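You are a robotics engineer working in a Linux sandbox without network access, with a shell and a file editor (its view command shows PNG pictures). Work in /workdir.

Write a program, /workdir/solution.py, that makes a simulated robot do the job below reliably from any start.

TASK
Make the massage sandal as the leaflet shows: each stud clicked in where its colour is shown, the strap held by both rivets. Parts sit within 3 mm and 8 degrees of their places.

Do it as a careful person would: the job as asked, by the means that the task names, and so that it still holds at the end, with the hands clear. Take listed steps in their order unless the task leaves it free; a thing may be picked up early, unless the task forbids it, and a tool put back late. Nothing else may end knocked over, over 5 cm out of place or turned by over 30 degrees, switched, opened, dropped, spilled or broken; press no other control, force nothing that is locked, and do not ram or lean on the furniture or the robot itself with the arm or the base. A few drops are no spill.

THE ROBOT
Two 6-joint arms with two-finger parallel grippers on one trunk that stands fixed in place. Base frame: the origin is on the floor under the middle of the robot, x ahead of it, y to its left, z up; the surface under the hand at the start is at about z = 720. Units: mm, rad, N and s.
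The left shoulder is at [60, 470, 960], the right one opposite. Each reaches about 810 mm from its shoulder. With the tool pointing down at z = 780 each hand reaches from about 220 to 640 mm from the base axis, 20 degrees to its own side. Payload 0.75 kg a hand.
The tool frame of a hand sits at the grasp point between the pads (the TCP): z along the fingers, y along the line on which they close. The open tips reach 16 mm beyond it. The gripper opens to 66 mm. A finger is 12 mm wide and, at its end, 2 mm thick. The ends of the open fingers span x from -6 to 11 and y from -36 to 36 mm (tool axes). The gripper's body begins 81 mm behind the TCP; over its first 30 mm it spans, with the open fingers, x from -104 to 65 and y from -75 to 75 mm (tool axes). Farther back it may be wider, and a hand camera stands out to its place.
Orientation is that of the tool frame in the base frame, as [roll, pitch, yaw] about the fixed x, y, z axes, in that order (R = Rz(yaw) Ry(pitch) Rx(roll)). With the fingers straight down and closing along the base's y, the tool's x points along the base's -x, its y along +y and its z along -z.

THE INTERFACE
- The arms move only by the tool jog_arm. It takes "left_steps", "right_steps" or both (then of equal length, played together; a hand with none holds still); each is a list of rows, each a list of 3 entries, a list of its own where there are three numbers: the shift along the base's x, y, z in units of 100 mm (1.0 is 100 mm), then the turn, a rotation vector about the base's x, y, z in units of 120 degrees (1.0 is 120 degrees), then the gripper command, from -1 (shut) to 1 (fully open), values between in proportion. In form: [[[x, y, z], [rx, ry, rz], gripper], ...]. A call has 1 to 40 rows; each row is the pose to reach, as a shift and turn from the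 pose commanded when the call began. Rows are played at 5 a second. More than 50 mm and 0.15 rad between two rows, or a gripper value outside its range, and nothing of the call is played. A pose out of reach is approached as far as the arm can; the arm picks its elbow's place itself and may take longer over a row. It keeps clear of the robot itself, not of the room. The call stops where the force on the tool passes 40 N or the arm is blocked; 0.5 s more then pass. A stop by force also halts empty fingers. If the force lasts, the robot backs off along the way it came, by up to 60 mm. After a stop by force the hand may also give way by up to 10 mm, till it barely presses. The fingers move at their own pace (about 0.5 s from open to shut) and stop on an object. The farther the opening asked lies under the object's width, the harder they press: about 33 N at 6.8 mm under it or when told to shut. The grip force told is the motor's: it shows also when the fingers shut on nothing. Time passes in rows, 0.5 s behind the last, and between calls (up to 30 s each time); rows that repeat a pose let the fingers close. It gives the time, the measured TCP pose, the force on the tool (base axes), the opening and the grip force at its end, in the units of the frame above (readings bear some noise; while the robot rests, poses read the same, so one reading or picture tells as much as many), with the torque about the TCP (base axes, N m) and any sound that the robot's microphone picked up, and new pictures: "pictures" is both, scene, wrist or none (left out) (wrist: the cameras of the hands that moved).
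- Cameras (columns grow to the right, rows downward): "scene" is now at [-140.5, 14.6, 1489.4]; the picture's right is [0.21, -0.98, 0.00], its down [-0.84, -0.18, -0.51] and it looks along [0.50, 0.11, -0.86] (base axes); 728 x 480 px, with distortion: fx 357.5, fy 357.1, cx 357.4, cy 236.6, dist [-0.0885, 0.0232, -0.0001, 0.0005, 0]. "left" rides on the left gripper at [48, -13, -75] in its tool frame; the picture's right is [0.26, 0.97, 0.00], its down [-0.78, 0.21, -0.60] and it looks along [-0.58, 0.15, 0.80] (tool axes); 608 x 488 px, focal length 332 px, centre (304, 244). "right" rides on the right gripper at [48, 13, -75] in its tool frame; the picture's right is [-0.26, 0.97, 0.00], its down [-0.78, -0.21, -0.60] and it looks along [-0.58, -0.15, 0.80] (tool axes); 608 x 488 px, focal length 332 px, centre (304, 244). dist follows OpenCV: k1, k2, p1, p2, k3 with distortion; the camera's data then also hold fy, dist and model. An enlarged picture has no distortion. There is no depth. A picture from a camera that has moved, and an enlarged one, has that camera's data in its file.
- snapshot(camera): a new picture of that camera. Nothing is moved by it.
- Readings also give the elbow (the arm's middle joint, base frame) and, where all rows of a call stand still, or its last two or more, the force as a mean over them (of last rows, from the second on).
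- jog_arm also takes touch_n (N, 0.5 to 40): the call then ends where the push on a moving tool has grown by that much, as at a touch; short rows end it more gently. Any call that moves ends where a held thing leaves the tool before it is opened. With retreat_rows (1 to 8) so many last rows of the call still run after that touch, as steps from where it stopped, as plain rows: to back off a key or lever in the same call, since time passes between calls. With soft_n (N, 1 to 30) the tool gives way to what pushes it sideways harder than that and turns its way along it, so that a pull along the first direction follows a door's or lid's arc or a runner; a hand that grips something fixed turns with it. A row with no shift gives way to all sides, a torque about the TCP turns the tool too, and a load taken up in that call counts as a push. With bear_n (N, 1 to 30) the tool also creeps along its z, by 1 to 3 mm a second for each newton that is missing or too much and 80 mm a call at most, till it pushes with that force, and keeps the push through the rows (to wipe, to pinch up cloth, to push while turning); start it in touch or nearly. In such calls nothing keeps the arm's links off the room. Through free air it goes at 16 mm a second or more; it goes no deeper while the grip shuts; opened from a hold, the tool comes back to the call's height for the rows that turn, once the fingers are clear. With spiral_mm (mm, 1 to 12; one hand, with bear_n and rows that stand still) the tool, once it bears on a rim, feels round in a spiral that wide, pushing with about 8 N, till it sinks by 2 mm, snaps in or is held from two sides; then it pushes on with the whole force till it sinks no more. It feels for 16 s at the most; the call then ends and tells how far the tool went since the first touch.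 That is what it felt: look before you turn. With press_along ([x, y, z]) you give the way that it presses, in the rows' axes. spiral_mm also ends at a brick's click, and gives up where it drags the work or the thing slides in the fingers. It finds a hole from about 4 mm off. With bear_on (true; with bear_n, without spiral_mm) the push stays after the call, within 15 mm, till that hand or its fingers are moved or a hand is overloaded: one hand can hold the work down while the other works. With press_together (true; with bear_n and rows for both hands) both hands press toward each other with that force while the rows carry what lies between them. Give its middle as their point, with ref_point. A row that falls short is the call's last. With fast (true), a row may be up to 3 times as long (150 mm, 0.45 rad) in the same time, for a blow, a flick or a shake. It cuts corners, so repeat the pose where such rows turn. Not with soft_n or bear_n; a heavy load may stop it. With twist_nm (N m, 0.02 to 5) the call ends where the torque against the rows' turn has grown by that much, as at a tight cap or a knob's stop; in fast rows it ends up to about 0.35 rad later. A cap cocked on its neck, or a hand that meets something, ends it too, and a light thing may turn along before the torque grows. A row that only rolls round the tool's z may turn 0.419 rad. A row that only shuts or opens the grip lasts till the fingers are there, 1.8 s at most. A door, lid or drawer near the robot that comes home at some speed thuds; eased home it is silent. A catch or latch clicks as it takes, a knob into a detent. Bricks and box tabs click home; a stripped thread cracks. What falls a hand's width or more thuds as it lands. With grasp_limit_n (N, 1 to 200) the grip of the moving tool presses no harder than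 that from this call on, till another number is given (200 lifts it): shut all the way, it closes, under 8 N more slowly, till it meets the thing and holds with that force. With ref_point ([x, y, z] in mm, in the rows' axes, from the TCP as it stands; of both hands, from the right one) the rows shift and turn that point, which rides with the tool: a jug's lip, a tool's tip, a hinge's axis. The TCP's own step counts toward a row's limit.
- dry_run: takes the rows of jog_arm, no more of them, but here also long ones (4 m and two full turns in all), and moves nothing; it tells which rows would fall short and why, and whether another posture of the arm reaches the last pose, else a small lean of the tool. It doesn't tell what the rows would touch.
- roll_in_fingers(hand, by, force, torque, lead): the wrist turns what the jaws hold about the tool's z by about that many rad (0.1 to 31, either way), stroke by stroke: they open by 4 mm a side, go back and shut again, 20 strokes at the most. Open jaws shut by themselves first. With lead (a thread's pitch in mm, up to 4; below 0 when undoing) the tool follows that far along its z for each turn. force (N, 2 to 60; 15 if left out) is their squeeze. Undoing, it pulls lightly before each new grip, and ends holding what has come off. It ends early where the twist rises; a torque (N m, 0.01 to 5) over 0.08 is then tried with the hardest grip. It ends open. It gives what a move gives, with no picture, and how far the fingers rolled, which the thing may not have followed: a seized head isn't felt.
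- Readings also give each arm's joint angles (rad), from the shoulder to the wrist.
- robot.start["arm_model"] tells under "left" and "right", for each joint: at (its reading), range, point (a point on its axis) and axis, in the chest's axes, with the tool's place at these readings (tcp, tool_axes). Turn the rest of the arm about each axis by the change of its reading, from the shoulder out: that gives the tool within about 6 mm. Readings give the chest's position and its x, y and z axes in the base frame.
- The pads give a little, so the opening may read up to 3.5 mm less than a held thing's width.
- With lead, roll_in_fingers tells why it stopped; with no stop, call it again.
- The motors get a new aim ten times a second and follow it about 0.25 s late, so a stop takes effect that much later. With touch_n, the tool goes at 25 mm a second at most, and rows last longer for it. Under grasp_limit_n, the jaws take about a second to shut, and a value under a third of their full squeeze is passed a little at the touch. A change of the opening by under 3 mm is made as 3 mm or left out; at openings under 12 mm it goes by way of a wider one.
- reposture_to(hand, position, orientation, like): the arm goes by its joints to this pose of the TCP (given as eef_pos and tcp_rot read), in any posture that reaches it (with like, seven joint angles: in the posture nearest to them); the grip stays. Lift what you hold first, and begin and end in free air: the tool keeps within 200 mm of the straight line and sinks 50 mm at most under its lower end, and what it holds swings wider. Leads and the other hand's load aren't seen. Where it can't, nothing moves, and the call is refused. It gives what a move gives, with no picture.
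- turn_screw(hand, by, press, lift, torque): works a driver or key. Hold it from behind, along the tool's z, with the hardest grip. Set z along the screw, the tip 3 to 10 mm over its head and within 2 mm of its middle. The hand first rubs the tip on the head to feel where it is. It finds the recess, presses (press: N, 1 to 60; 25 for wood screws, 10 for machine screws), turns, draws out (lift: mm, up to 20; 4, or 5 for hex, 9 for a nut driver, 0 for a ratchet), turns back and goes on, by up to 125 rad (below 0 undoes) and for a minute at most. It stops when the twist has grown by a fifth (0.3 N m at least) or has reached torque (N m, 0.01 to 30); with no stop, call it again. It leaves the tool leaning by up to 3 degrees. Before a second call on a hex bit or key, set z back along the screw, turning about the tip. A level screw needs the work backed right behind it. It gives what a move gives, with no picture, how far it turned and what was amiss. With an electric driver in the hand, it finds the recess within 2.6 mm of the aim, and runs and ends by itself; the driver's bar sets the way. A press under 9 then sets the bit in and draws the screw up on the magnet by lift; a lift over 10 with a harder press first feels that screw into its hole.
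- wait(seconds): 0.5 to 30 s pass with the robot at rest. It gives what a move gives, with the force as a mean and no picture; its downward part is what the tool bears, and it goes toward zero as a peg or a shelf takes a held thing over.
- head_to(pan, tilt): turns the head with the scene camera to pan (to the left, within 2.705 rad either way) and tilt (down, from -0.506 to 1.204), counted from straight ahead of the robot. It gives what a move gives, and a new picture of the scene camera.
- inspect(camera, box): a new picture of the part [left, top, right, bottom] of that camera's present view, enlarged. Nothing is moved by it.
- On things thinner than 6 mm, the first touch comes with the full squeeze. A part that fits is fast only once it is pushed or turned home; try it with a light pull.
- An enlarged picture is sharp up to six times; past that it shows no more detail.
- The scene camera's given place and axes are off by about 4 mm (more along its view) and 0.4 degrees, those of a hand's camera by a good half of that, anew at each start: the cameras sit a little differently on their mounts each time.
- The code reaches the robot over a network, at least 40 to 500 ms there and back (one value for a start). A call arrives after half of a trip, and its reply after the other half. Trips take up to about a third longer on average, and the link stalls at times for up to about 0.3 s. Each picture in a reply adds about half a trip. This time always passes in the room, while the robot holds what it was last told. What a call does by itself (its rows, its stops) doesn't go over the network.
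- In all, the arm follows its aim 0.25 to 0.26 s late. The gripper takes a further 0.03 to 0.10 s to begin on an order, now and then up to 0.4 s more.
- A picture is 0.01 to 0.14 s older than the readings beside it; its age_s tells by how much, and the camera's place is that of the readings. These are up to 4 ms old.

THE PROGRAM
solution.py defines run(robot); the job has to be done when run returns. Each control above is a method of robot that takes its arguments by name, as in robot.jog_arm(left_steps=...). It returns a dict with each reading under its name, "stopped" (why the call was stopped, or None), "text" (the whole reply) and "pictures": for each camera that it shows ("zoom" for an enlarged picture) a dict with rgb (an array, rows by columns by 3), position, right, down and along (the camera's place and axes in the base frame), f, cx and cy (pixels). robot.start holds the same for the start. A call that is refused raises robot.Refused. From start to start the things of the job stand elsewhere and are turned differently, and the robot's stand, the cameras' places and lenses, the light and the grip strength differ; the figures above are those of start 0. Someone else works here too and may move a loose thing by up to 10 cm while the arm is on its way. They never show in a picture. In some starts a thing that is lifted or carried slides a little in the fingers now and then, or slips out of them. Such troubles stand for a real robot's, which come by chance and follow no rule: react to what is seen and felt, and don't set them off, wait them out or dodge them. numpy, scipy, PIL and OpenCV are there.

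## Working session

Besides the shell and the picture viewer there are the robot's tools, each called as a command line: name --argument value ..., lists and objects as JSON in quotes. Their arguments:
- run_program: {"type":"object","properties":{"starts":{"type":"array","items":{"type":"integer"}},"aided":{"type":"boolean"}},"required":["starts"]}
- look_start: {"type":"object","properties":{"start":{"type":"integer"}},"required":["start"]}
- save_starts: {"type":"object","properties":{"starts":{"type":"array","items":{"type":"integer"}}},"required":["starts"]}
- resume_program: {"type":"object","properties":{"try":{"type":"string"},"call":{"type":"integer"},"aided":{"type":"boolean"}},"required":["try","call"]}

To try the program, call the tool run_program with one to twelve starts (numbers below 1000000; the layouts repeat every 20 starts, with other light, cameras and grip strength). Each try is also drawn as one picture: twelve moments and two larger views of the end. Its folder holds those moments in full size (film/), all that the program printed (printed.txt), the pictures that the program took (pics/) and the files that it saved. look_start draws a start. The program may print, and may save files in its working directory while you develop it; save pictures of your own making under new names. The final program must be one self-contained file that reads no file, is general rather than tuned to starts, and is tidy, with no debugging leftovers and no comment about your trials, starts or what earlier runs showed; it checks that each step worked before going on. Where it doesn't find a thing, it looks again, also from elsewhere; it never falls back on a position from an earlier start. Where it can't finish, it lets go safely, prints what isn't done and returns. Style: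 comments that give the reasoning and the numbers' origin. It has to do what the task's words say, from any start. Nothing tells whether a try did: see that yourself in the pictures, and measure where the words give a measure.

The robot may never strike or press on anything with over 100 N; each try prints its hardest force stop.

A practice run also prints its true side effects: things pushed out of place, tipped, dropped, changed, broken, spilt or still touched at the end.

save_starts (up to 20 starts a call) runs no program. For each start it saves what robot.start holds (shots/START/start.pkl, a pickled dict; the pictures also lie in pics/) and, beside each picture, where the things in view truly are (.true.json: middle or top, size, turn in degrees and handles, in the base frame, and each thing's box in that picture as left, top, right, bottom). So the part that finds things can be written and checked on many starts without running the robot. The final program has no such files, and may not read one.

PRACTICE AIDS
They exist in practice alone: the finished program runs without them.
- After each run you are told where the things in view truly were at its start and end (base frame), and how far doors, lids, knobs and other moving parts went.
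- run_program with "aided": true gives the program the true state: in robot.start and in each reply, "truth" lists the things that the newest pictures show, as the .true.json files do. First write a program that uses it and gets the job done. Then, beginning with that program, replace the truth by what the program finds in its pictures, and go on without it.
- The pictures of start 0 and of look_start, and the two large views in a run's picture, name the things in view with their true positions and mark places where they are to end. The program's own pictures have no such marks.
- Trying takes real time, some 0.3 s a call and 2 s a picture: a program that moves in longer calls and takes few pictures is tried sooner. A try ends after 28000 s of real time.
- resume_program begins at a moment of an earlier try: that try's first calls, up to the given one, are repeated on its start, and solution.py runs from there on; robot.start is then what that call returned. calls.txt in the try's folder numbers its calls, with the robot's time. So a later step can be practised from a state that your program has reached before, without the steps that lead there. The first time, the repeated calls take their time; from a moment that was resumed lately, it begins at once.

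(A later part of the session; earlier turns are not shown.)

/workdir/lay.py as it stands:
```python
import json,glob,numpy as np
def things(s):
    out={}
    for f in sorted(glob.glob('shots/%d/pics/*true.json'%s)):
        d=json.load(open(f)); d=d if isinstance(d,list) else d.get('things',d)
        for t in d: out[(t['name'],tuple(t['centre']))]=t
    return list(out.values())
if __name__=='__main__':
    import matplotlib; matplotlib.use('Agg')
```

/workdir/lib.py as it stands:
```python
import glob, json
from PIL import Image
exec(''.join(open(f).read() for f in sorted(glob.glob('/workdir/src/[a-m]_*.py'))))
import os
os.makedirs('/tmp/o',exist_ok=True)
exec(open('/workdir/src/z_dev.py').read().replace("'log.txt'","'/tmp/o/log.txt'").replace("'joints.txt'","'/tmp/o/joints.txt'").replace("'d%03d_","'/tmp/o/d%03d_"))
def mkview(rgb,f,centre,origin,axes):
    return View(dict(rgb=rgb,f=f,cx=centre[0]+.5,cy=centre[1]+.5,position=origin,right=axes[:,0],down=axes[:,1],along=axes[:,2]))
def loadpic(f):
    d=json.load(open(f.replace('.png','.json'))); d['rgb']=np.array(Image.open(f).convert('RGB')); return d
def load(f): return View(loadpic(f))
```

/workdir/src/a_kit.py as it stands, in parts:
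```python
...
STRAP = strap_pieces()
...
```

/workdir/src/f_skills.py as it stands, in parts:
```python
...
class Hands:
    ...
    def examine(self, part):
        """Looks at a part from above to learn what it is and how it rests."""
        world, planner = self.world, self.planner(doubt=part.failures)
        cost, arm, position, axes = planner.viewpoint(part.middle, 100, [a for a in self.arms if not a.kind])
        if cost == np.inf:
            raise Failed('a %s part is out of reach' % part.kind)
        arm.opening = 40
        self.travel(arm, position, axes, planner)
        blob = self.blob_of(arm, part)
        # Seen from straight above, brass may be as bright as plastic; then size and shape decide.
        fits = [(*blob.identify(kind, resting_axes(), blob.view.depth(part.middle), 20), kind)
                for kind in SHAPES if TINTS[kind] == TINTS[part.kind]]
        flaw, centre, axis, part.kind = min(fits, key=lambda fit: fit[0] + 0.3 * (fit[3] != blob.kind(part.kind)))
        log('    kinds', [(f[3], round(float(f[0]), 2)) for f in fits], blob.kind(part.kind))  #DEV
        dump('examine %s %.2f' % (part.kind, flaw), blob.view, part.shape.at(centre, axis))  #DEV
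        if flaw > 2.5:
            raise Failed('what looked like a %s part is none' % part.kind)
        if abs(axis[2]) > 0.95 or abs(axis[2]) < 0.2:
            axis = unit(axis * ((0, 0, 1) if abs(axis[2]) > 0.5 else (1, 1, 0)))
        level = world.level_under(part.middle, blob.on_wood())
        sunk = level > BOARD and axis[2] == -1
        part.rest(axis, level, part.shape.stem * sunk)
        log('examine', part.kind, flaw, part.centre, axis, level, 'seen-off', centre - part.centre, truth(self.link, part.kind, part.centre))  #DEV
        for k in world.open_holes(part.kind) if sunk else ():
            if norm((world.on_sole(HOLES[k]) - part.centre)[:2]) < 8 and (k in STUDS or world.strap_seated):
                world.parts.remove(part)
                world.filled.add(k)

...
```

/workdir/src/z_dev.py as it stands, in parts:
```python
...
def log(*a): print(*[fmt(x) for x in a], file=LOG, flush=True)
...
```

run_program --starts '[20,21,24,26]' --aided true

```text
start 20: the program ran to its end; ended at 1360 s after 679 calls; force stops 0; side effects: none; picture: runs/032_start20/film.png
truly, at the start (base frame, mm): wooden sandal sole middle [501.0, 1.0, 742.0], turned -9.0 degrees; black sandal strap middle [410.0, 233.0, 763.0], turned -158.0 degrees; large red massage stud middle [504.0, 251.0, 741.0], turned -87.0 degrees; medium yellow massage stud middle [391.0, 359.0, 738.0], turned -119.0 degrees; small blue massage stud middle [470.0, -110.0, 746.0], turned -90.0 degrees; large red massage stud middle [520.0, -110.0, 747.0], turned -90.0 degrees; medium yellow massage stud middle [623.0, 327.0, 730.0], turned -3.0 degrees; small blue massage stud middle [420.0, 310.0, 746.0], turned -90.0 degrees; medium yellow massage stud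 middle [579.0, -147.0, 738.0], turned -137.0 degrees; large red massage stud middle [638.0, 398.0, 731.0], turned 86.0 degrees; medium yellow massage stud middle [470.0, -160.0, 746.0], turned -90.0 degrees; small blue massage stud middle [470.0, 360.0, 746.0], turned -90.0 degrees; brass rivet middle [361.0, -122.0, 736.0], turned 69.0 degrees; brass rivet middle [380.0, -173.0, 736.0], turned 88.0 degrees; grey work board middle [460.0, 100.0, 732.0], turned -90.0 degrees
truly, at the end (base frame, mm): wooden sandal sole middle [391.0, 136.0, 742.0], turned -54.0 degrees; black sandal strap middle [377.0, 587.0, 753.0], turned 93.0 degrees; large red massage stud middle [459.0, 83.0, 756.0], turned -121.0 degrees; medium yellow massage stud middle [394.0, 358.0, 738.0], turned -30.0 degrees; small blue massage stud middle [330.0, 188.0, 755.0], turned -2.0 degrees; large red massage stud middle [327.0, 225.0, 756.0], turned 169.0 degrees; medium yellow massage stud middle [623.0, 327.0, 730.0], turned -3.0 degrees; small blue massage stud middle [463.0, 47.0, 755.0], turned 138.0 degrees; medium yellow massage stud middle [360.0, 210.0, 756.0], turned 27.0 degrees; large red massage stud middle [379.0, 180.0, 756.0], turned -166.0 degrees; medium yellow massage stud middle [350.0, 157.0, 756.0], turned -117.0 degrees; small blue massage stud middle [388.0, 136.0, 755.0], turned -146.0 degrees; brass rivet middle [363.0, -123.0, 736.0], turned -18.0 degrees; brass rivet middle [382.0, -173.0, 736.0], turned 1.0 degrees
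Did not work: no part that is still needed can be taken
Did not work: no part that is still needed can be taken
Did not work: no part that is still needed can be taken
Did not work: no part that is still needed can be taken
Did not work: no part that is still needed can be taken
Did not work: no part that is still needed can be taken
Did not work: no part that is still needed can be taken
Did not work: no part that is still needed can be taken
Did not work: no part that is still needed can be taken
Did not work: no part that is still needed can be taken
Did not work: no part that is still needed can be taken
Did not work: no part that is still needed can be taken
Did not work: no part that is still needed can be taken
Not done: 2 yellow part(s) not clicked in; 2 brass part(s) not clicked in; the strap is not on the sole

start 21: the program ran to its end; ended at 232 s after 194 calls; force stops 0; side effects: none; picture: runs/032_start21/film.png
truly, at the start (base frame, mm): wooden sandal sole middle [472.0, 0.0, 742.0], turned -90.0 degrees; black sandal strap middle [339.0, 54.0, 763.0], turned -18.0 degrees; large red massage stud middle [420.0, 210.0, 747.0], turned -90.0 degrees; medium yellow massage stud middle [370.0, 260.0, 746.0], turned -90.0 degrees; small blue massage stud middle [420.0, -210.0, 746.0], turned -90.0 degrees; large red massage stud middle [540.0, -210.0, 740.0], turned 88.0 degrees; medium yellow massage stud middle [537.0, 177.0, 738.0], turned -80.0 degrees; small blue massage stud middle [384.0, 155.0, 736.0], turned 49.0 degrees; medium yellow massage stud middle [517.0, -246.0, 738.0], turned -35.0 degrees; large red massage stud middle [488.0, 319.0, 741.0], turned 81.0 degrees; medium yellow massage stud middle [434.0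, -305.0, 738.0], turned 5.0 degrees; small blue massage stud middle [420.0, 260.0, 746.0], turned -90.0 degrees; brass rivet middle [335.0, -180.0, 736.0], turned 5.0 degrees; brass rivet middle [310.0, -242.0, 736.0], turned 19.0 degrees; grey work board middle [410.0, 0.0, 732.0], turned -90.0 degrees
truly, at the end (base frame, mm): wooden sandal sole middle [472.0, 0.0, 742.0], turned -90.0 degrees; black sandal strap middle [445.0, 189.0, 778.0], turned 40.0 degrees; large red massage stud middle [420.0, 210.0, 747.0], turned -90.0 degrees; medium yellow massage stud middle [370.0, 260.0, 746.0], turned -90.0 degrees; small blue massage stud middle [479.0, -114.0, 755.0], turned 165.0 degrees; large red massage stud middle [540.0, -210.0, 740.0], turned 88.0 degrees; medium yellow massage stud middle [537.0, 177.0, 738.0], turned -80.0 degrees; small blue massage stud middle [384.0, 155.0, 737.0], turned 49.0 degrees; medium yellow massage stud middle [517.0, -246.0, 738.0], turned -35.0 degrees; large red massage stud middle [488.0, 319.0, 741.0], turned 81.0 degrees; medium yellow massage stud middle [434.0, -305.0, 738.0], turned 5.0 degrees; small blue massage stud middle [420.0, 260.0, 746.0], turned -90.0 degrees; brass rivet middle [335.0, -180.0, 736.0], turned 5.0 degrees; brass rivet middle [310.0, -242.0, 736.0], turned 19.0 degrees
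Did not work: it slipped out of the left hand
Did not work: the strap is not in sight
Did not work: the strap is not in sight
Did not work: the strap is not in sight
Did not work: the strap is not in sight
Did not work: the strap is not in sight
Did not work: the strap is not in sight
Did not work: the strap is not in sight
Did not work: the strap is not in sight
Did not work: the strap is not in sight
Did not work: the strap is not in sight
Did not work: the strap is not in sight
Did not work: the strap is not in sight
Not done: 3 red part(s) not clicked in; 4 yellow part(s) not clicked in; 2 blue part(s) not clicked in; 2 brass part(s) not clicked in; the strap is not on the sole

start 24: the program ran to its end; ended at 1713 s after 920 calls; force stops 0; side effects: none; picture: runs/032_start24/film.png
truly, at the start (base frame, mm): wooden sandal sole middle [458.0, -64.0, 742.0], turned -7.0 degrees; black sandal strap middle [362.0, 80.0, 763.0], turned 51.0 degrees; large red massage stud middle [435.0, 217.0, 741.0], turned -10.0 degrees; medium yellow massage stud middle [346.0, 359.0, 738.0], turned 49.0 degrees; small blue massage stud middle [420.0, -160.0, 746.0], turned -90.0 degrees; large red massage stud middle [539.0, -185.0, 741.0], turned 83.0 degrees; medium yellow massage stud middle [500.0, 232.0, 738.0], turned 6.0 degrees; small blue massage stud middle [329.0, 271.0, 736.0], turned 29.0 degrees; medium yellow massage stud middle [536.0, -242.0, 738.0], turned -96.0 degrees; large red massage stud middle [503.0, 348.0, 741.0], turned -32.0 degrees; medium yellow massage stud middle [447.0, -245.0, 738.0], turned 84.0 degrees; small blue massage stud middle [448.0, 366.0, 736.0], turned 30.0 degrees; brass rivet middle [370.0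, -160.0, 743.0], turned -90.0 degrees; brass rivet middle [396.0, -262.0, 736.0], turned 14.0 degrees; grey work board middle [410.0, 50.0, 732.0], turned -90.0 degrees
truly, at the end (base frame, mm): wooden sandal sole middle [396.0, -74.0, 742.0], turned -5.0 degrees; black sandal strap middle [362.0, 80.0, 763.0], turned 51.0 degrees; large red massage stud middle [355.0, -55.0, 756.0], turned -114.0 degrees; medium yellow massage stud middle [475.0, -99.0, 756.0], turned 135.0 degrees; large red massage stud middle [481.0, -57.0, 756.0], turned 46.0 degrees; medium yellow massage stud middle [500.0, 229.0, 738.0], turned -82.0 degrees; small blue massage stud middle [467.0, 72.0, 736.0], turned 3.0 degrees; medium yellow massage stud middle [354.0, -92.0, 756.0], turned -89.0 degrees; large red massage stud middle [287.0, -65.0, 756.0], turned 175.0 degrees; medium yellow massage stud middle [433.0, -79.0, 756.0], turned -88.0 degrees; small blue massage stud middle [317.0, -87.0, 755.0], turned 30.0 degrees; brass rivet middle [396.0, -260.0, 736.0], turned 104.0 degrees; horsehair polish brush middle [600.0, -630.0, 738.0], turned -78.0 degrees
truly, parts that move: steel pump dish slides from 0 (shut) to 6 (open) mm: -0 at the start, -0 to -0 on the way, -0 at the end
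Did not work: the sole does not look as it should
Did not work: the sole does not look as it should
Did not work: the sole does not look as it should
Did not work: the sole does not look as it should
Did not work: the sole does not look as it should
Did not work: there is no place for the blue
Did not work: the sole does not look as it should
Did not work: there is no place for the blue
Did not work: there is no place for the blue
Not done: 1 yellow part(s) not clicked in; 1 blue part(s) not clicked in; 2 brass part(s) not clicked in; the strap is not on the sole

start 26: the program ran to its end; ended at 1508 s after 908 calls; force stops 0; side effects: none; picture: runs/032_start26/film.png
truly, at the start (base frame, mm): wooden sandal sole middle [581.0, -55.0, 742.0], turned -49.0 degrees; black sandal strap middle [340.0, -20.0, 763.0], turned -20.0 degrees; large red massage stud middle [476.0, 116.0, 741.0], turned -103.0 degrees; medium yellow massage stud middle [395.0, 252.0, 738.0], turned -125.0 degrees; small blue massage stud middle [470.0, -260.0, 746.0], turned -90.0 degrees; large red massage stud middle [565.0, -263.0, 741.0], turned -169.0 degrees; medium yellow massage stud middle [574.0, 125.0, 738.0], turned -131.0 degrees; small blue massage stud middle [365.0, 132.0, 736.0], turned -57.0 degrees; medium yellow massage stud middle [545.0, -351.0, 738.0], turned 31.0 degrees; large red massage stud middle [578.0, 187.0, 741.0], turned -81.0 degrees; medium yellow massage stud middle [470.0, -310.0, 746.0], turned -90.0 degrees; small blue massage stud middle [470.0, 210.0, 746.0], turned -90.0 degrees; brass rivet middle [420.0, -260.0, 743.0], turned -90.0 degrees; brass rivet middle [358.0, -352.0, 736.0], turned 0.0 degrees; grey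 work board middle [460.0, -50.0, 732.0], turned -90.0 degrees
truly, at the end (base frame, mm): wooden sandal sole middle [385.0, -56.0, 742.0], turned -73.0 degrees; black sandal strap middle [369.0, -537.0, 753.0], turned -56.0 degrees; large red massage stud middle [353.0, 49.0, 756.0], turned -152.0 degrees; medium yellow massage stud middle [380.0, 24.0, 756.0], turned 43.0 degrees; small blue massage stud middle [425.0, -163.0, 755.0], turned -85.0 degrees; large red massage stud middle [433.0, -128.0, 756.0], turned -150.0 degrees; medium yellow massage stud middle [394.0, -92.0, 756.0], turned 42.0 degrees; small blue massage stud middle [382.0, -55.0, 755.0], turned 162.0 degrees; medium yellow massage stud middle [392.0, -138.0, 756.0], turned -135.0 degrees; large red massage stud middle [388.0, -10.0, 756.0], turned -102.0 degrees; medium yellow massage stud middle [470.0, -310.0, 746.0], turned -90.0 degrees; small blue massage stud middle [344.0, 13.0, 755.0], turned -129.0 degrees; brass rivet middle [358.0, -350.0, 736.0], turned 90.0 degrees
Did not work: no part that is still needed can be taken
Did not work: no part that is still needed can be taken
Did not work: no part that is still needed can be taken
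Did not work: no part that is still needed can be taken
Did not work: no part that is still needed can be taken
Did not work: no part that is still needed can be taken
Did not work: no part that is still needed can be taken
Did not work: no part that is still needed can be taken
Did not work: no part that is still needed can be taken
Did not work: no part that is still needed can be taken
Did not work: no part that is still needed can be taken
Did not work: no part that is still needed can be taken
Did not work: no part that is still needed can be taken
Not done: 1 yellow part(s) not clicked in; 2 brass part(s) not clicked in; the strap is not on the sole
```

```bash
cd /workdir; for d in runs/032*; do echo == $d; grep -E "FAILED|^END|CRASH|STOPPED.*force|SHORT|Error|thud" $d/log.txt | cut -c1-150; done
```

```text
== runs/032_start20
FAILED no part that is still needed can be taken
FAILED no part that is still needed can be taken
FAILED no part that is still needed can be taken
FAILED no part that is still needed can be taken
FAILED no part that is still needed can be taken
FAILED no part that is still needed can be taken
FAILED no part that is still needed can be taken
FAILED no part that is still needed can be taken
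FAILED no part that is still needed can be taken
FAILED no part that is still needed can be taken
FAILED no part that is still needed can be taken
FAILED no part that is still needed can be taken
FAILED no part that is still needed can be taken
END ['2 yellow part(s) not clicked in', '2 brass part(s) not clicked in', 'the strap is not on the sole']
== runs/032_start21
FAILED it slipped out of the left hand
FAILED the strap is not in sight
FAILED the strap is not in sight
FAILED the strap is not in sight
FAILED the strap is not in sight
FAILED the strap is not in sight
FAILED the strap is not in sight
FAILED the strap is not in sight
FAILED the strap is not in sight
FAILED the strap is not in sight
FAILED the strap is not in sight
FAILED the strap is not in sight
FAILED the strap is not in sight
END ['3 red part(s) not clicked in', '4 yellow part(s) not clicked in', '2 blue part(s) not clicked in', '2 brass part(s) not clicked in', 'the strap 
== runs/032_start24
FAILED the sole does not look as it should
FAILED the sole does not look as it should
FAILED the sole does not look as it should
FAILED the sole does not look as it should
FAILED the sole does not look as it should
FAILED there is no place for the blue
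FAILED the sole does not look as it should
FAILED there is no place for the blue
FAILED there is no place for the blue
END ['1 yellow part(s) not clicked in', '1 blue part(s) not clicked in', '2 brass part(s) not clicked in', 'the strap is not on the sole']
== runs/032_start26
FAILED no part that is still needed can be taken
FAILED no part that is still needed can be taken
FAILED no part that is still needed can be taken
FAILED no part that is still needed can be taken
FAILED no part that is still needed can be taken
FAILED no part that is still needed can be taken
FAILED no part that is still needed can be taken
FAILED no part that is still needed can be taken
FAILED no part that is still needed can be taken
FAILED no part that is still needed can be taken
FAILED no part that is still needed can be taken
FAILED no part that is still needed can be taken
FAILED no part that is still needed can be taken
END ['1 yellow part(s) not clicked in', '2 brass part(s) not clicked in', 'the strap is not on the sole']
```

```bash
cd /workdir && sed -i 's/def set_in(self, *arm, *k, *azimuth)/def set_in(self,arm,k,azimuth,slant)/; s/def set_in(s,arm,k,azimuth)/def set_in(s,arm,k,azimuth,slant)/' t_plan.py; grep -n "def set_in" t_plan.py; cat > sm.py <<'E'
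#!/usr/bin/env python3
"""one short line per step"""
import sys,glob,re
for d in sorted(glob.glob('runs/%s*'%sys.argv[1])):
    print('==',d); out=[]
    for l in open(d+'/log.txt'):
        l=l.rstrip()
        if m:=re.match(r'--- step at call (\d+)',l): out.append(['@'+m[1]])
        elif m:=re.match(r'PICK STRAP (\w)',l): out[-1].append('strap '+m[1])
        elif m:=re.match(r'PICK (\w)\w+ (\w+) \[(.*?)\] \[(.*?)\].*angle (\S+) width (\S+)',l):
            c=eval(m[3]); out[-1].append('%s %s(%d,%d,%d) a%d%s'%(m[1],m[2][:2],*c,float(m[5]),'' if float(m[6]) in (12,13,16,20) else ' w'+m[6]))
        elif l.startswith('LAY'): out[-1].append('lay')
        elif m:=re.match(r'SET \w+ (\d+) (\w+) attempt (\d)',l): out[-1].append('SET%s%s%s'%(m[1],'' if m[2]=='True' else ' silent','' if m[3]=='0' else ' try'+m[3]))
        elif l.startswith('PRESSED'): out[-1].append(l[:60])
        elif '[felt' in l: out[-1].append('felt')
        elif '[pulled' in l: out[-1].append('tow') if not out[-1][-1].startswith('tow') else out[-1].__setitem__(-1,out[-1][-1]+'+')
        elif l.startswith(('FAILED','END','CRASH')) or 'Error' in l or 'SHORT' in l or 'thud' in l and 'HEARD' in l or 'STOPPED' in l and 'sank' not in l and 'snapped' not in l: out[-1].append(l.strip()[:70])
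    s=[];last=None;n=0
    for o in out:
        if o[1:]==last and o[1:]: n+=1; continue
        if n: s.append('(x%d)'%(n+1)); n=0
        last=o[1:]; s.append(' '.join(o))
    print(' | '.join(s))
E
python3 sm.py 032
```

```text
31:    def set_in(s,arm,k,az):
== runs/032_start20
@0 r ye(473,-164,745) a20 felt SET4 | @71 strap l lay | @93 tow++++++ | @125 tow | @152 l re(508,243,739) a20 felt SET7 | @201 l bl(426,302,745) a20 SET9 silent | @239 PRESSED 9 True False ([463.0, 48.0, 755.0], 137.0, 0) | @268 l bl(476,351,745) a20 felt SET5 | @305 l re(644,389,733) a-140 lay | @329 l re(380,316,740) a50 SET3 | @366 r ye(586,-151,738) a-70 lay | @389 l ye(396,-4,738) a50 SET1 | @429 l bl(473,-114,745) a40 felt SET2 try1 | @487 r re(522,-114,745) a50 lay | @513 l re(395,-7,740) a50 SET0 | @559 FAILED no part that is still needed can be taken | (x12) | @667 FAILED no part that is still needed can be taken END ['2 yellow part(s) not clicked in', '2 brass part(s) not clicked i
== runs/032_start21
@0 r bl(415,-209,745) a20 SET9 | @72 strap l lay STOPPED stopped in row 12 (left hand): the held thing left the tool; t FAILED it slipped out of the left hand | @91 FAILED the strap is not in sight | (x11) | @185 FAILED the strap is not in sight END ['3 red part(s) not clicked in', '4 yellow part(s) not clicked in'
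== runs/032_start24
@0 r bl(421,-158,745) a20 felt SET5 | @69 tow | @95 l ye(343,361,738) a50 SET8 | @146 r re(539,-183,739) a20 felt SET7 | @186 r ye(448,-247,738) a100 lay | @209 r ye(309,-225,738) a50 SET6 | @248 l re(436,219,739) a20 felt SET3 | @287 l re(504,349,739) a20 SET0 | @325 r ye(538,-237,738) a110 lay | @350 r ye(315,-220,738) a50 SET4 try2 | @418 l bl(454,368,736) a-90 lay | @443 l bl(461,168,736) a80 lay | @467 l bl(459,95,736) a-40 SET2 | @515 l bl(332,277,736) a-60 lay | @540 l bl(464,93,736) a-40 lay | @572 l bl(466,95,736) a-40 FAILED the sole does not look as it should | @607 lay | @620 l bl(467,67,736) a-40 lay | @652 l bl(467,94,736) a-40 FAILED the sole does not look as it should | @686 FAILED the sole does not look as it should | @702 lay | @717 l bl(465,93,736) a-40 FAILED the sole does not look as it should | @751 FAILED the sole does not look as it should | @768 FAILED there is no place for the blue | @776 lay | @789 l bl(467,91,736) a-40 lay | @823 l bl(466,95,736) a-40 lay | @857 l bl(491,69,736) a-40 FAILED the sole does not look as it should | @891 FAILED there is no place for the blue | (x2) | @906 lay END ['1 yellow part(s) not clicked in', '1 blue part(s) not clicked in
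== runs/032_start26
@0 l re(480,123,739) a30 SET0 | @67 strap r lay | @88 tow+++++++ | @122 r bl(475,-254,745) a20 SET9 silent | @174 PRESSED 9 True False ([424.0, -162.0, 755.0], -85.0, 0) | @196 r re(570,-256,739) a20 SET7 silent try1 | @248 PRESSED 7 True False ([433.0, -127.0, 756.0], -149.0, 0) | @269 r ye(550,-349,739) a104 lay | @296 r ye(369,-293,738) a50 SET8 try1 | @352 l re(583,195,739) a20 SET3 | @388 l bl(475,218,745) a20 felt SET2 | @428 l bl(373,137,736) a-90 lay | @452 l bl(372,159,736) a50 SET5 | @490 l ye(405,261,738) a-110 lay | @513 l ye(373,235,738) a50 SET1 | @550 l ye(585,134,738) a-127 w21.0 lay | @573 l ye(447,108,738) a80 lay | @598 l ye(450,105,738) a80 lay | @622 l ye(446,110,738) a80 lay | @648 l ye(445,111,738) a80 lay | @673 l ye(447,109,738) a80 lay | @700 l ye(445,110,738) a-80 lay | @726 l ye(444,109,738) a-80 lay | @752 l ye(362,239,738) a-40 felt SET6 silent | @796 PRESSED 6 True False ([394.0, -92.0, 756.0], 42.0, 0) | @822 FAILED no part that is still needed can be taken | (x12) | @901 FAILED no part that is still needed can be taken END ['1 yellow part(s) not clicked in', '2 brass part(s) not clicked i
```

```bash
cd /workdir && sed -i 's/def set_in(s,arm,k,az):/def set_in(s,arm,k,az,slant):/' t_plan.py; for r in 20 26; do grep -E "kinds|^examine" runs/032_start$r/log.txt | head -24 | cut -c1-170 | paste - - | sed 's/seen-off//; s/  */ /g'; grep -E "^parts|^options" runs/032_start$r/log.txt | tail -2; done
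```

```text
 kinds [('yellow', 3.33), ('brass', 0.46)] brass	examine brass 0.46 [383.8, -174.5, 736.0] [-0.07, 1.0, -0.0] 730.0 [-3.6, -3.2, -0.6] ([380.0, -173.0, 736.0], 88.0, 90)
 kinds [('yellow', 0.24), ('brass', 0.11)] yellow	examine yellow 0.24 [473.2, -164.0, 745.0] [-0.0, -0.0, -1.0] 745.0 [-4.4, 1.2, -2.4] ([470.0, -160.0, 746.0], -90.0, 0)
 kinds [('yellow', 0.48), ('brass', 1.3)] yellow	examine yellow 0.48 [585.1, -149.1, 738.0] [0.71, 0.7, -0.0] 730.0 [-7.0, 2.0, -2.9] ([579.0, -147.0, 738.0], -137.0, 90)
 kinds [('yellow', 3.41), ('brass', 0.46)] brass	examine brass 0.46 [365.6, -123.3, 736.0] [0.26, 0.97, -0.0] 730.0 [-6.7, -1.9, -1.9] ([361.0, -122.0, 736.0], 69.0, 90)
 kinds [('red', 0.36)] red	examine red 0.36 [522.9, -114.6, 745.0] [-0.0, -0.0, -1.0] 745.0 [-4.4, 2.7, -4.1] ([520.0, -110.0, 747.0], -90.0, 0)
 kinds [('blue', 0.4)] blue	examine blue 0.4 [473.7, -114.4, 745.0] [-0.0, -0.0, -1.0] 745.0 [-6.1, 2.7, -11.2] ([470.0, -110.0, 746.0], -90.0, 0)
 kinds [('red', 0.2)] red	examine red 0.2 [508.3, 243.2, 739.0] [-0.0, -0.0, -1.0] 730.0 [0.1, 6.9, -0.9] ([504.0, 251.0, 741.0], -87.0, 0)
 kinds [('blue', 0.26)] blue	examine blue 0.26 [426.1, 302.5, 745.0] [-0.0, -0.0, -1.0] 745.0 [0.0, 6.2, -9.4] ([420.0, 310.0, 746.0], -90.0, 0)
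 kinds [('yellow', 0.44), ('brass', 0.12)] yellow	examine brass 0.12 [631.7, 319.3, 729.0] [0.0, 0.0, 1.0] 720.0 [-5.5, 6.3, 22.6] ([361.0, -122.0, 736.0], 69.0, 90)
 kinds [('yellow', 0.33), ('brass', 1.32)] yellow	examine yellow 0.33 [401.0, 354.9, 738.0] [0.56, 0.83, 0.0] 730.0 [-5.0, 3.0, -0.7] ([391.0, 359.0, 738.0], -119.0, 90)
 kinds [('blue', 0.45)] blue	examine blue 0.45 [476.2, 351.8, 745.0] [-0.0, -0.0, -1.0] 745.0 [-1.3, 6.0, -7.7] ([470.0, 360.0, 746.0], -90.0, 0)
 kinds [('red', 0.38)] red	examine red 0.38 [644.3, 389.3, 733.0] [0.0, 0.0, 1.0] 720.0 [-3.7, 7.6, 1.8] ([638.0, 398.0, 731.0], 86.0, 180)
parts [('ye', 399, 348, 739), ('br', 631, 319, 724), ('br', 385, -179, 736), ('br', 365, -129, 736)] filled {0, 1, 2, 3, 4, 5, 7, 9}
options [('ye', inf)]
 kinds [('yellow', 3.37), ('brass', 0.49)] brass	examine brass 0.49 [364.0, -347.1, 736.0] [1.0, -0.08, 0.0] 730.0 [-7.5, -1.5, -3.3] ([358.0, -352.0, 736.0], 0.0, 90)
 kinds [('yellow', 0.59), ('brass', 1.26)] yellow	examine yellow 0.59 [548.8, -346.9, 738.0] [-0.87, -0.5, -0.0] 730.0 [-4.4, -0.6, -3.2] ([545.0, -351.0, 738.0], 31.0, 90)
 kinds [('yellow', 0.46), ('brass', 0.15)] yellow	examine brass 0.15 [476.8, -305.0, 745.0] [-0.0, -0.0, -1.0] 745.0 [-8.9, -0.8, 25.6] ([358.0, -352.0, 736.0], 0.0, 90)
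 kinds [('red', 0.47)] red	examine red 0.47 [570.5, -256.7, 739.0] [-0.0, -0.0, -1.0] 730.0 [-6.4, -2.2, -2.4] ([565.0, -263.0, 741.0], -169.0, 0)
 kinds [('blue', 0.47)] blue	examine blue 0.47 [475.9, -254.4, 745.0] [-0.0, -0.0, -1.0] 745.0 [-6.7, -1.1, -8.8] ([470.0, -260.0, 746.0], -90.0, 0)
 kinds [('yellow', 1.45), ('brass', 0.53)] brass	examine brass 0.53 [425.8, -254.6, 745.0] [-0.0, -0.0, -1.0] 745.0 [-6.6, -0.8, -1.2] ([420.0, -260.0, 743.0], -90.0, 0)
 kinds [('red', 0.26)] red	examine red 0.26 [480.8, 123.9, 739.0] [-0.0, -0.0, -1.0] 730.0 [-5.9, 0.6, -7.1] ([476.0, 116.0, 741.0], -103.0, 0)
 kinds [('yellow', 0.33), ('brass', 1.15)] yellow	examine yellow 0.33 [583.8, 135.8, 738.0] [0.73, 0.69, 0.0] 730.0 [-10.1, -3.5, -8.8] ([574.0, 125.0, 738.0], -131.0, 90)
 kinds [('blue', 0.4)] blue	examine blue 0.4 [371.4, 136.3, 736.5] [0.4, -0.91, -0.0] 730.0 [-8.0, 1.3, -8.0] ([365.0, 132.0, 736.0], -57.0, 90)
 kinds [('red', 0.24)] red	examine red 0.24 [583.4, 195.7, 739.0] [-0.0, -0.0, -1.0] 730.0 [-8.2, -3.4, -6.3] ([578.0, 187.0, 741.0], -81.0, 0)
 kinds [('blue', 0.37)] blue	examine blue 0.37 [475.7, 218.9, 745.0] [-0.0, -0.0, -1.0] 745.0 [-10.0, -4.9, -15.2] ([470.0, 210.0, 746.0], -90.0, 0)
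 kinds [('yellow', 0.39), ('brass', 1.22)] yellow	examine yellow 0.39 [402.8, 263.2, 738.0] [0.68, 0.74, 0.0] 730.0 [-11.3, -5.2, -7.3] ([395.0, 252.0, 738.0], -125.0, 90)
parts [('br', 476, -304, 749), ('br', 359, -344, 736), ('br', 425, -254, 749)] filled {0, 1, 2, 3, 5, 6, 7, 8, 9}
options []
```

```bash
cd /workdir && sed -n 110,500p src/b_vision.py
```

```text
    return x, r


def shifted(pose, pivot, x):
    """A pose after a turn by x[3:] about the pivot and a shift by x[:3], both in its own axes."""
    position, axes = pose
    rotation = turn(axes @ x[3:])
    return pivot + axes @ x[:3] + rotation @ (position - pivot), rotation @ axes


# ---------------------------------------------------------------- poses from edges
def outline(view, pieces, pose, hidden):
    """The points of a thing's silhouette that nothing hides.

    Returns them in the thing's frame, their normals in the picture and their pieces' numbers."""
    placed = [piece.at(*pose) for piece in pieces]
    shown = [k for k, points in enumerate(placed)
             if view.depth(points).min() > 10 and view.inside(view.project(points), -100).any()]
    hulls = {k: Hull(view, placed[k]) for k in shown}
    depths = {k: view.depth(placed[k]).mean() for k in shown}
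    covers = [Hull(view, points) for points in hidden]
    found = [(np.zeros((0, 3)), np.zeros((0, 2)), np.zeros(0, int))]
    for k, hull in hulls.items():
        if pieces[k].colour is None:
            continue
        scale, lengths = view.f / depths[k], norm(hull.sides)
        places = np.arange(0, lengths.sum() - 1e-6, max(0.6 * scale, 2))
        side = np.searchsorted(np.cumsum(lengths), places)
        share = 1 - ((np.cumsum(lengths)[side] - places) / (lengths[side] + 1e-9))[:, None]
        corners = pieces[k].points[hull.order]
        points = corners[side] + (np.roll(corners, -1, 0) - corners)[side] * share
        pixels = view.project(pose[0] + points @ pose[1].T)
        clear = view.inside(pixels, 6)
        # A piece of the same colour blots an edge out even from behind.
        others = [hulls[j] for j in shown if j != k and pieces[j].solid
                  and (depths[j] < depths[k] or pieces[j].colour == pieces[k].colour)]
        for cover in covers + others:
            clear[clear] = cover.outside(pixels[clear]) > max(0.5 * scale, 1)
        found.append((points[clear], hull.normals[side[clear]], np.full(clear.sum(), k)))
    return [np.concatenate(column) for column in zip(*found)]


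def nearest_edges(view, pixels, normals, reach, tints):
    """For each pixel the best edge of its tint within reach along its normal, and its strength."""
    steps = np.maximum(0.5, reach / 14)[:, None] * np.arange(-24, 25)
    lines = pixels[:, None] + normals[:, None] * steps[..., None]
    tangents = (normals[:, ::-1] * [1, -1])[:, None] * np.clip(reach / 4, 0.3, 1)[:, None, None]
    colours = sum(view.sample(lines + tangents * shift) for shift in (-3, -1, 1, 3)) / 4
    logs = np.log(colours + 12)
    jump = logs[:, :-6] - logs[:, 6:]
    # In deep shade hue fades, so any step in brightness counts a little as well.
    strength = np.maximum((jump * tints[:, None]).sum(2) + 0.15 * np.abs(jump.mean(2)), 0)
    best = (strength * np.exp(-0.5 * (steps[:, 3:-3] / reach[:, None]) ** 2)).argmax(1)
    rows = np.arange(len(pixels))[:, None]
    window = np.clip(best[:, None] + np.arange(-2, 9), 0, steps.shape[1] - 1)
    colours, steps = colours[rows, window], steps[rows, window]
    rise = np.maximum((np.diff(colours, axis=1) * (colours[:, -1:] - colours[:, :1])).sum(2), 1e-3) ** 2
    offset = ((steps[:, 1:] + steps[:, :-1]) / 2 * rise).sum(1) / rise.sum(1)
    return pixels + normals * offset[:, None], strength[rows[:, 0], best]


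def trace(views, pieces, pose, pivot, spread, hidden=(), reaches=(1.5, 0.8, 0.4, 0.3)):
    """Refines a pose on the pictures' edges, which are sought within reaches (mm) in turn.

    The pose may be off by spread (three shifts, three turns about the pivot). Returns it,
    and for each piece how many points of its outline show and how many lie on an edge."""
    x, tints = np.zeros(6), np.array([TINTS[piece.colour or 'dark'] for piece in pieces])
    shown = good = np.zeros(len(pieces))
    for reach in reaches:
        found, (position, axes) = [], shifted(pose, pivot, x)
        for view in views:
            points, normals, numbers = outline(view, pieces, (position, axes), hidden)
            if len(points):
                placed = position + points @ axes.T
                scale = view.scale(placed)
                edges, strength = nearest_edges(view, view.project(placed), normals,
                                                np.maximum(reach * scale, 1.5), tints[numbers])
                noise = np.maximum(0.12 * scale, 0.5) + 0.08 * reach * scale
                found.append((view, points, normals / noise[:, None], edges, strength > 0.06, numbers))
        if not found:
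            break

        def residuals(x):
            position, axes = shifted(pose, pivot, x)
            return np.concatenate([((view.project(position + points @ axes.T) - edges) * normals).sum(1)[sharp]
                                   for view, points, normals, edges, sharp, _ in found])

        x, r = solve(residuals, x, np.asarray(spread, float), 6)
        sharp, numbers = (np.concatenate([f[k] for f in found]) for k in (4, 5))
        shown = np.bincount(numbers, minlength=len(pieces))
        good = np.bincount(numbers[sharp], np.abs(r) < 1.3, len(pieces))
        for f, part in zip(found, np.split(np.abs(r) < 1.3, np.cumsum([f[4].sum() for f in found]))):  #DEV
            f[0].traced = {**getattr(f[0], 'traced', {}), id(pieces[0]): (f[3][f[4]], part)}  #DEV
    return shifted(pose, pivot, x), shown, good


# ---------------------------------------------------------------- studs in pictures
class Blob:
    """A patch of one colour, with its rim found to a fraction of a pixel."""

    def __init__(self, view, rim, scale, hidden=()):
        self.view, self.scale, self.light = view, scale, view.rgb.max(2)
        self.corner = np.maximum(rim.min(0) - int(12 * scale) - 2, 0)
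        span = np.minimum(rim.max(0) + int(12 * scale) + 2, view.size) - self.corner
        self.patch = cv2.fillPoly(np.zeros(span[::-1], np.uint8), [rim - self.corner], 1)
        self.middle = self.middle_of(self.patch)
        pick = np.arange(0, len(rim), max(1, len(rim) // 90))
        tangent = (np.roll(rim, -3, 0) - np.roll(rim, 3, 0))[pick] + 1e-6
        outward = tangent[:, ::-1] * [-1, 1] / norm(tangent)[:, None]
        # The true edge is where the colour is half way from the inside's to the outside's.
        colours = view.sample(rim[pick, None] + outward[:, None] * np.linspace(-3.5, 3.5, 15)[:, None])
        inner, outer = colours[:, :2].mean(1), colours[:, -2:].mean(1)
        contrast = inner - outer
        contrast -= 0.7 * contrast.mean(1, keepdims=True)       # shading tells less than hue
        share = ((colours - outer[:, None]) * contrast[:, None]).sum(2) / (
            ((inner - outer) * contrast).sum(1, keepdims=True) + 1e-6)
        self.rim = rim[pick] + outward * (np.clip(share, 0, 1).sum(1) * 0.5 - 3.75)[:, None]
        # Where a finger or the picture's edge cuts the patch, its rim is no silhouette.
        self.cut, self.seen = ~view.inside(self.rim, 3), np.ones_like(self.patch)
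        for cover in (Hull(view, points) for points in hidden):
            self.cut |= cover.outside(self.rim) < 0.8 * scale
            cover.paint(self.seen, self.corner, 0)
        self.seen |= self.patch

    def middle_of(self, patch):
        m = cv2.moments(patch, True)
        return np.array([m['m10'], m['m01']]) / max(m['m00'], 1) + self.corner

    def drawn(self, shape, centre, axis):
        patch = np.zeros_like(self.patch)
        for points in shape.at(centre, axis):
            Hull(self.view, points).paint(patch, self.corner)
        return patch & self.seen

    def overlap(self, shape, centre, axis):
        """Common area of patch and silhouette over their joint area."""
        drawn = self.drawn(shape, centre, axis)
        return np.count_nonzero(drawn & self.patch) / np.count_nonzero(drawn | self.patch)

    def misfit(self, shape, centre, axis):
        """Distances in mm from the rim to the shape's silhouette."""
        d = np.minimum(*[Hull(self.view, points).outside(self.rim) for points in shape.at(centre, axis)])
        return np.where(self.cut, np.maximum(d, 0), d) / self.scale

    def align(self, shape, axis, depth, leeway):
        """Where a stud with this axis covers the patch; its size may change depth by leeway mm."""
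        view = self.view
        centre = view.origin + view.ray(self.middle) * depth + axis * shape.height * 0.35
        drawn = self.drawn(shape, centre, axis)
        centre = centre + (view.ray(self.middle) - view.ray(self.middle_of(drawn))) * depth
        farther = depth * (np.sqrt(np.count_nonzero(drawn) / np.count_nonzero(self.patch)) - 1)
        return centre + view.ray(self.middle) * np.clip(farther, -leeway, leeway)

    def fit(self, shape, centre, axis, shift, swing):
        """The pose within shift (mm) and swing (rad) of a rough one whose silhouette fits best."""
        axes, pivot = axes_along(axis), centre - axis * shape.height / 2

        def pose(x):
            tilted = unit(axes @ np.r_[x[3:], 1])
            return pivot + x[:3] + tilted * shape.height / 2, tilted

        x, _ = solve(lambda x: self.misfit(shape, *pose(x)) / max(0.15, 0.5 / self.scale),
                     np.zeros(5), np.array([shift] * 3 + [swing] * 2), 6)
        return pose(x)

    def shading(self, shape, centre, axis):
        """How badly light from above explains the patch's brightness, as a share of its mean.

        This tells a dome from an underside with its stem, which look alike in outline."""
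        view, axes = self.view, axes_along(axis)
        points, normals = centre + shape.skin @ axes.T, shape.normals @ axes.T
        pixels, sight = view.project(points), unit(view.origin - centre)
        head, pin = (Hull(view, p).outside(pixels) for p in shape.at(centre, axis))
        covered = (pin < 0) & ~shape.on_pin if axis @ sight > 0 else (head < 0) & shape.on_pin
        weight = np.maximum(normals @ sight - 0.15, 0) * shape.areas * ~covered * (np.minimum(head, pin) < -0.3 * self.scale)
        light = view.sample(pixels[None], self.light)[0]
        weight *= view.sample(pixels[None] - self.corner, self.seen)[0] > 0.5
        terms = np.c_[np.ones(len(light)), normals[:, 2]]
        factors = np.linalg.lstsq(terms * weight[:, None] ** 0.5, light * weight ** 0.5, rcond=None)[0]
        model = terms @ factors if factors[1] > 0 else np.average(light, weights=weight + 1e-9)
        return np.average(np.abs(light - model), weights=weight + 1e-9) / np.average(light, weights=weight + 1e-9)

    def identify(self, kind, axes, depth, leeway):
        """Tries a stud with these axes, and refines the likeliest of each sort.

        Returns the best one's flaw (about its misfit in mm), centre and axis."""
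        shape, fine, tried = SHAPES[kind], [], []
        rough = [(self.align(shape, axis, depth, leeway), axis) for axis in axes]
        rough = sorted(((self.overlap(shape, *pose), pose) for pose in rough), key=lambda r: -r[0])
        for k, (overlap, (centre, axis)) in enumerate(rough):
            upright = abs(axis[2]) > 0.95
            if overlap > rough[0][0] - 0.12 and (upright or len(tried) < 5) and not any(
                    angle_between(axis, a) < 0.4 for a in tried):
                tried.append(axis)
                pose = self.fit(shape, centre, axis, leeway / 2, 0.04)
                misfit = np.minimum(np.abs(self.misfit(shape, *pose)), 1.5)
                flaw = np.sqrt(np.mean(misfit ** 2)) + 2 * (1 - self.overlap(shape, *pose))
                # Brass mirrors its surroundings, so its shading tells little.
                flaw += self.shading(shape, *pose) * (1 if kind == 'brass' else 5)
                fine.append((flaw, self.align(shape, axis, depth, leeway), axis) if upright else (flaw, *pose))
        return min(fine, key=lambda f: f[0])

    def kind(self, colour):
        """Plastic is evenly bright; brass is dull, with a glint about twice as bright."""
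        light = self.light[tuple((np.argwhere(self.patch) + self.corner[::-1]).T)]
        glints = np.median(light) < 0.62 * np.percentile(light, 97)
        return colour if colour not in ('yellow', 'brass') else 'brass' if glints else 'yellow'

    def on_wood(self):
        """Whether there is wood nearly all round, from 2 to 4 mm off."""
        gap = cv2.distanceTransform(1 - self.patch, cv2.DIST_L2, 3) / self.scale
        ring = np.argwhere((gap > 2) & (gap < 4) & (self.seen > 0)) + self.corner[::-1]
        return len(ring) > 0 and self.view.mask('wood')[tuple(ring.T)].mean() > 0.7


def find_blobs(view, colour, scale, hidden=()):
    """Patches of this colour that are about as large as a stud (90 to 350 mm2) at that scale."""
    return [Blob(view, rim, scale, hidden) for rim in view.rims(colour, 0.8 * scale)
            if 35 < cv2.contourArea(rim) / scale ** 2 < 900]


def resting_axes():
    """How a stud can rest: on its stem, on its dome, on its side, or propped on stem or dome."""
    return [-UP, UP] + [heading(a) * np.cos(slope) + UP * np.sin(slope)
                        for slope, count in ((0, 24), (-0.6, 12), (0.42, 12))
                        for a in np.linspace(0, 2 * np.pi, count, endpoint=False)]


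# ---------------------------------------------------------------- marks on the sole
COLOURS = ('dark', 'red', 'yellow', 'blue')


def find_holes(view, widest):
    """Dark spots with wood all round: column, row and half length in pixels."""
    red = cv2.GaussianBlur(view.rgb[..., 0], (0, 0), 0.6)
    lit = cv2.morphologyEx(red, cv2.MORPH_CLOSE, np.ones((widest, widest), np.uint8))
    wood = view.mask('wood')
    count, labels, stats, _ = cv2.connectedComponentsWithStats((red < 0.55 * lit).astype(np.uint8))
    for k in range(1, count):
        x, y, w, h, area = stats[k]
        if area < 6 or area > widest ** 2 or min(x, y) < 4 or np.any([x + w, y + h] > view.size - 4):
            continue
        part = np.s_[y - 4:y + h + 4, x - 4:x + w + 4]
        core = (labels[part] == k).astype(np.uint8)
        near = cv2.dilate(core, np.ones((5, 5))) > 0
        ring = (cv2.dilate(core, np.ones((9, 9))) > 0) & ~near
        if wood[part][ring].mean() < 0.85:
            continue
        light, dark = 0.85 * np.median(red[part][ring]), 1.25 * np.median(red[part][core > 0])
        weight = (np.clip((light - red[part]) / max(light - dark, 5), 0, 1) * near).ravel()
        pixels = np.mgrid[part][::-1].reshape(2, -1)
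        if weight.sum() < 5:
            continue
        short, long = 2 * np.sqrt(np.abs(np.linalg.eigvalsh(np.cov(pixels, aweights=weight, bias=True))))
        if weight.sum() > 0.75 * np.pi * short * long or short < 2:       # an ellipse is full
            yield (*np.average(pixels, 1, weight), long)


def find_spots(view, widest, hidden=()):
    """Holes and whole stud heads: column, row, radius and colour's number, largest first."""
    spots = [(*spot, 0) for spot in find_holes(view, widest)]
    covers = [Hull(view, points) for points in hidden]
    for number in (1, 2, 3):
        for rim in view.rims(COLOURS[number], 3):
            m = cv2.moments(rim)
            if (m['m00'] > max(50, 0.88 * cv2.contourArea(cv2.convexHull(rim))) and view.inside(rim, 2).all()
                    and all((cover.outside(rim) < 0).mean() < 0.15 for cover in covers)):
                spots.append((m['m10'] / m['m00'], m['m01'] / m['m00'], np.sqrt(m['m00'] / np.pi) + 0.5, number))
    return np.array(sorted(spots, key=lambda s: -s[2])).reshape(-1, 4)


def match_spots(view, spots, marks, pose, pivot, spread):
    """The pose of a pattern of marks (rows of place, radius, colour's number), from a rough one.

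    Each way to pair the largest spots with marks is followed up as a Kalman filter
    would, and the one that explains most spots wins. Returns the pose and the marks seen."""
    spread = np.asarray(spread, float)

    def predict(x):
        position, axes = shifted(pose, pivot, x)
        points = position + marks[:, :3] @ axes.T
        return np.c_[view.project(points), marks[:, 3] * view.scale(points)]

    def linear(x):
        y = predict(x)
        return y, np.stack([(predict(x + d) - y) / 0.002 for d in np.diag(spread * 0.002)], -1)

    # A head is no ball, so its patch tells its middle and size less well than a hole's does.
    noise = 0.5 + spots[:, 2:3] * np.where(spots[:, 3:] > 0, [0.08, 0.08, 0.14], [0.05, 0.05, 0.12])

    def update(x, pairs):
        s, m = np.array(pairs).T
        for _ in range(3):
            y, jacobian = linear(x)
            j = (jacobian[m] / noise[s, :, None]).reshape(-1, 6)
            r = ((spots[s, :3] - y[m]) / noise[s]).ravel()
            covariance = np.linalg.inv(j.T @ j + np.eye(6))
            step = covariance @ (j.T @ r - x / spread)
            x = x + step * spread
            if norm(step) < 0.05:
                break
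        return x, covariance, y + jacobian @ step, jacobian, norm(r - j @ step) ** 2 + norm(x / spread) ** 2

    def distances(k, covariance, y, jacobian):
        s = jacobian @ covariance @ jacobian.transpose(0, 2, 1) + np.diag(noise[k] ** 2)
        d = np.einsum('hi,hij,hj->h', spots[k, :3] - y, np.linalg.pinv(s), spots[k, :3] - y)
        return np.where((marks[:, 4] == spots[k, 3]) & view.inside(y[:, :2], -400), d, np.inf)

    tracks = [(0.0, [], (np.zeros(6), np.eye(6), *linear(np.zeros(6)), 0.0))]
    for k in range(min(len(spots), 28)):
        grown = list(tracks)
        for _, pairs, state in tracks:
            d = distances(k, *state[1:4])
            for m in np.argsort(d)[:3]:
                if d[m] < 16 and m not in [p[1] for p in pairs]:
                    new = update(state[0], pairs + [(k, m)])
                    grown.append((new[4] - 12 * (len(pairs) + 1), pairs + [(k, m)], new))
        grown.sort(key=lambda t: t[0])
        tracks = [t for t in grown[:8] if t[0] < grown[0][0] + 30]
    _, pairs, state = tracks[0]
    return shifted(pose, pivot, state[0]), [m for _, m in pairs]


# ---------------------------------------------------------------- the strap's stitches
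def find_stitches(view, scale):
    """The middles of small cream-coloured ridges."""
    light = cv2.GaussianBlur(view.rgb[..., :2].mean(2), (0, 0), 0.6) + 10
    kernel = cv2.getStructuringElement(cv2.MORPH_ELLIPSE, (2 * int(1.1 * scale) + 3,) * 2)
    ridge = np.log(light / cv2.morphologyEx(light, cv2.MORPH_OPEN, kernel))
    mask = (ridge > 0.2) & (ridge > 0.62 * cv2.dilate(ridge, kernel))
    _, labels, stats, middles = cv2.connectedComponentsWithStats(mask.astype(np.uint8))
    warm = np.bincount(labels.ravel(), (view.rgb[..., 0] - view.rgb[..., 2]).ravel()) > 0
    return middles[warm & (stats[:, 4] > 0.2 * scale ** 2) & (stats[:, 4] < 8 * scale ** 2)]


def match_stitches(view, pose, spread, hidden):
    """The strap's pose from a rough one, and by how much the stitches found outweigh those missed.

    It first lays the seams over the stitches. A fit that is some stitches off along
    the seams looks nearly as good, so these are all tried."""
    spread, pivot = np.asarray(spread, float), pose[0] + pose[1] @ STRAP_MIDDLE
    scale, covers = view.scale(pivot), [Hull(view, points) for points in hidden]
    spots, marks = find_stitches(view, scale), STITCHES.reshape(-1, 3)
    along = np.gradient(STITCHES, axis=1).reshape(-1, 3)
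    outward = np.cross(along, (1, 0, -SLOPE))
    if len(spots) < 8:
        return pose, 0

    def project(x, points=marks):
        position, axes = shifted(pose, pivot, x)
        return view.project(position + points @ axes.T)

    def distances(x):
        """From each spot to each stitch that should show, in mm; and these stitches' numbers."""
        (position, axes), pixels = shifted(pose, pivot, x), project(x)
        sight = (view.origin - position) @ axes - marks
        clear = ((sight * outward).sum(1) > 0.3 * norm(sight) * norm(outward)) & view.inside(pixels, 4)
        for cover in covers:
            clear &= cover.outside(pixels) > 2 * scale
        return norm(spots[:, None] - pixels[clear]) / scale, np.flatnonzero(clear)

    def fit(x, reach, slide=None):
        d, numbers = distances(x)
        near = d.min(1, initial=np.inf) < reach
        if near.sum() < 8:
            return x
        found, numbers = spots[near], numbers[d.argmin(1)[near]]
        if slide is None:
            across = (project(x, marks + along) - project(x))[numbers, ::-1] * [1, -1]
            across /= norm(across)[:, None] * reach * scale / 4
            return solve(lambda x: ((project(x)[numbers] - found) * across).sum(1), x, spread, 4)[0]
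        numbers = numbers // 40 * 40 + np.clip(numbers % 40 + slide, 0, 39)
        return solve(lambda x: (project(x)[numbers] - found).ravel() / (0.12 * scale), x, spread, 6)[0]

    def score(x):
        misses = distances(x)[0].min(0)
        return (1.5 * np.exp(-0.5 * (misses / 0.3) ** 2) - 0.5).sum()

    # Every pair of a spot and a stitch votes for a shift of the picture.
    votes = (spots[:, None] - project(np.zeros(6))[distances(np.zeros(6))[1]]).reshape(-1, 2) / scale
    reach = int(3.5 * spread[:3].max())
    tally = np.histogram2d(*votes.T, 2 * reach + 1, [(-reach - 0.5, reach + 0.5)] * 2)[0]
    shift = np.array(np.unravel_index(cv2.GaussianBlur(tally, (0, 0), 1.5).argmax(), tally.shape)) - reach
    x = np.r_[view.axes[:, :2] @ shift @ pose[1], 0, 0, 0]
    for reach in (6, 4, 2.5, 2):
        x = fit(x, reach)
    x = max((fit(fit(fit(x, 2, slide), 1.2, 0), 0.7, 0) for slide in range(-4, 5)), key=score)
    view.traced = {**getattr(view, 'traced', {}), 1: (project(x)[distances(x)[1]], distances(x)[0].min(0) < 0.4)}  #DEV
    return shifted(pose, pivot, x), score(x)
```

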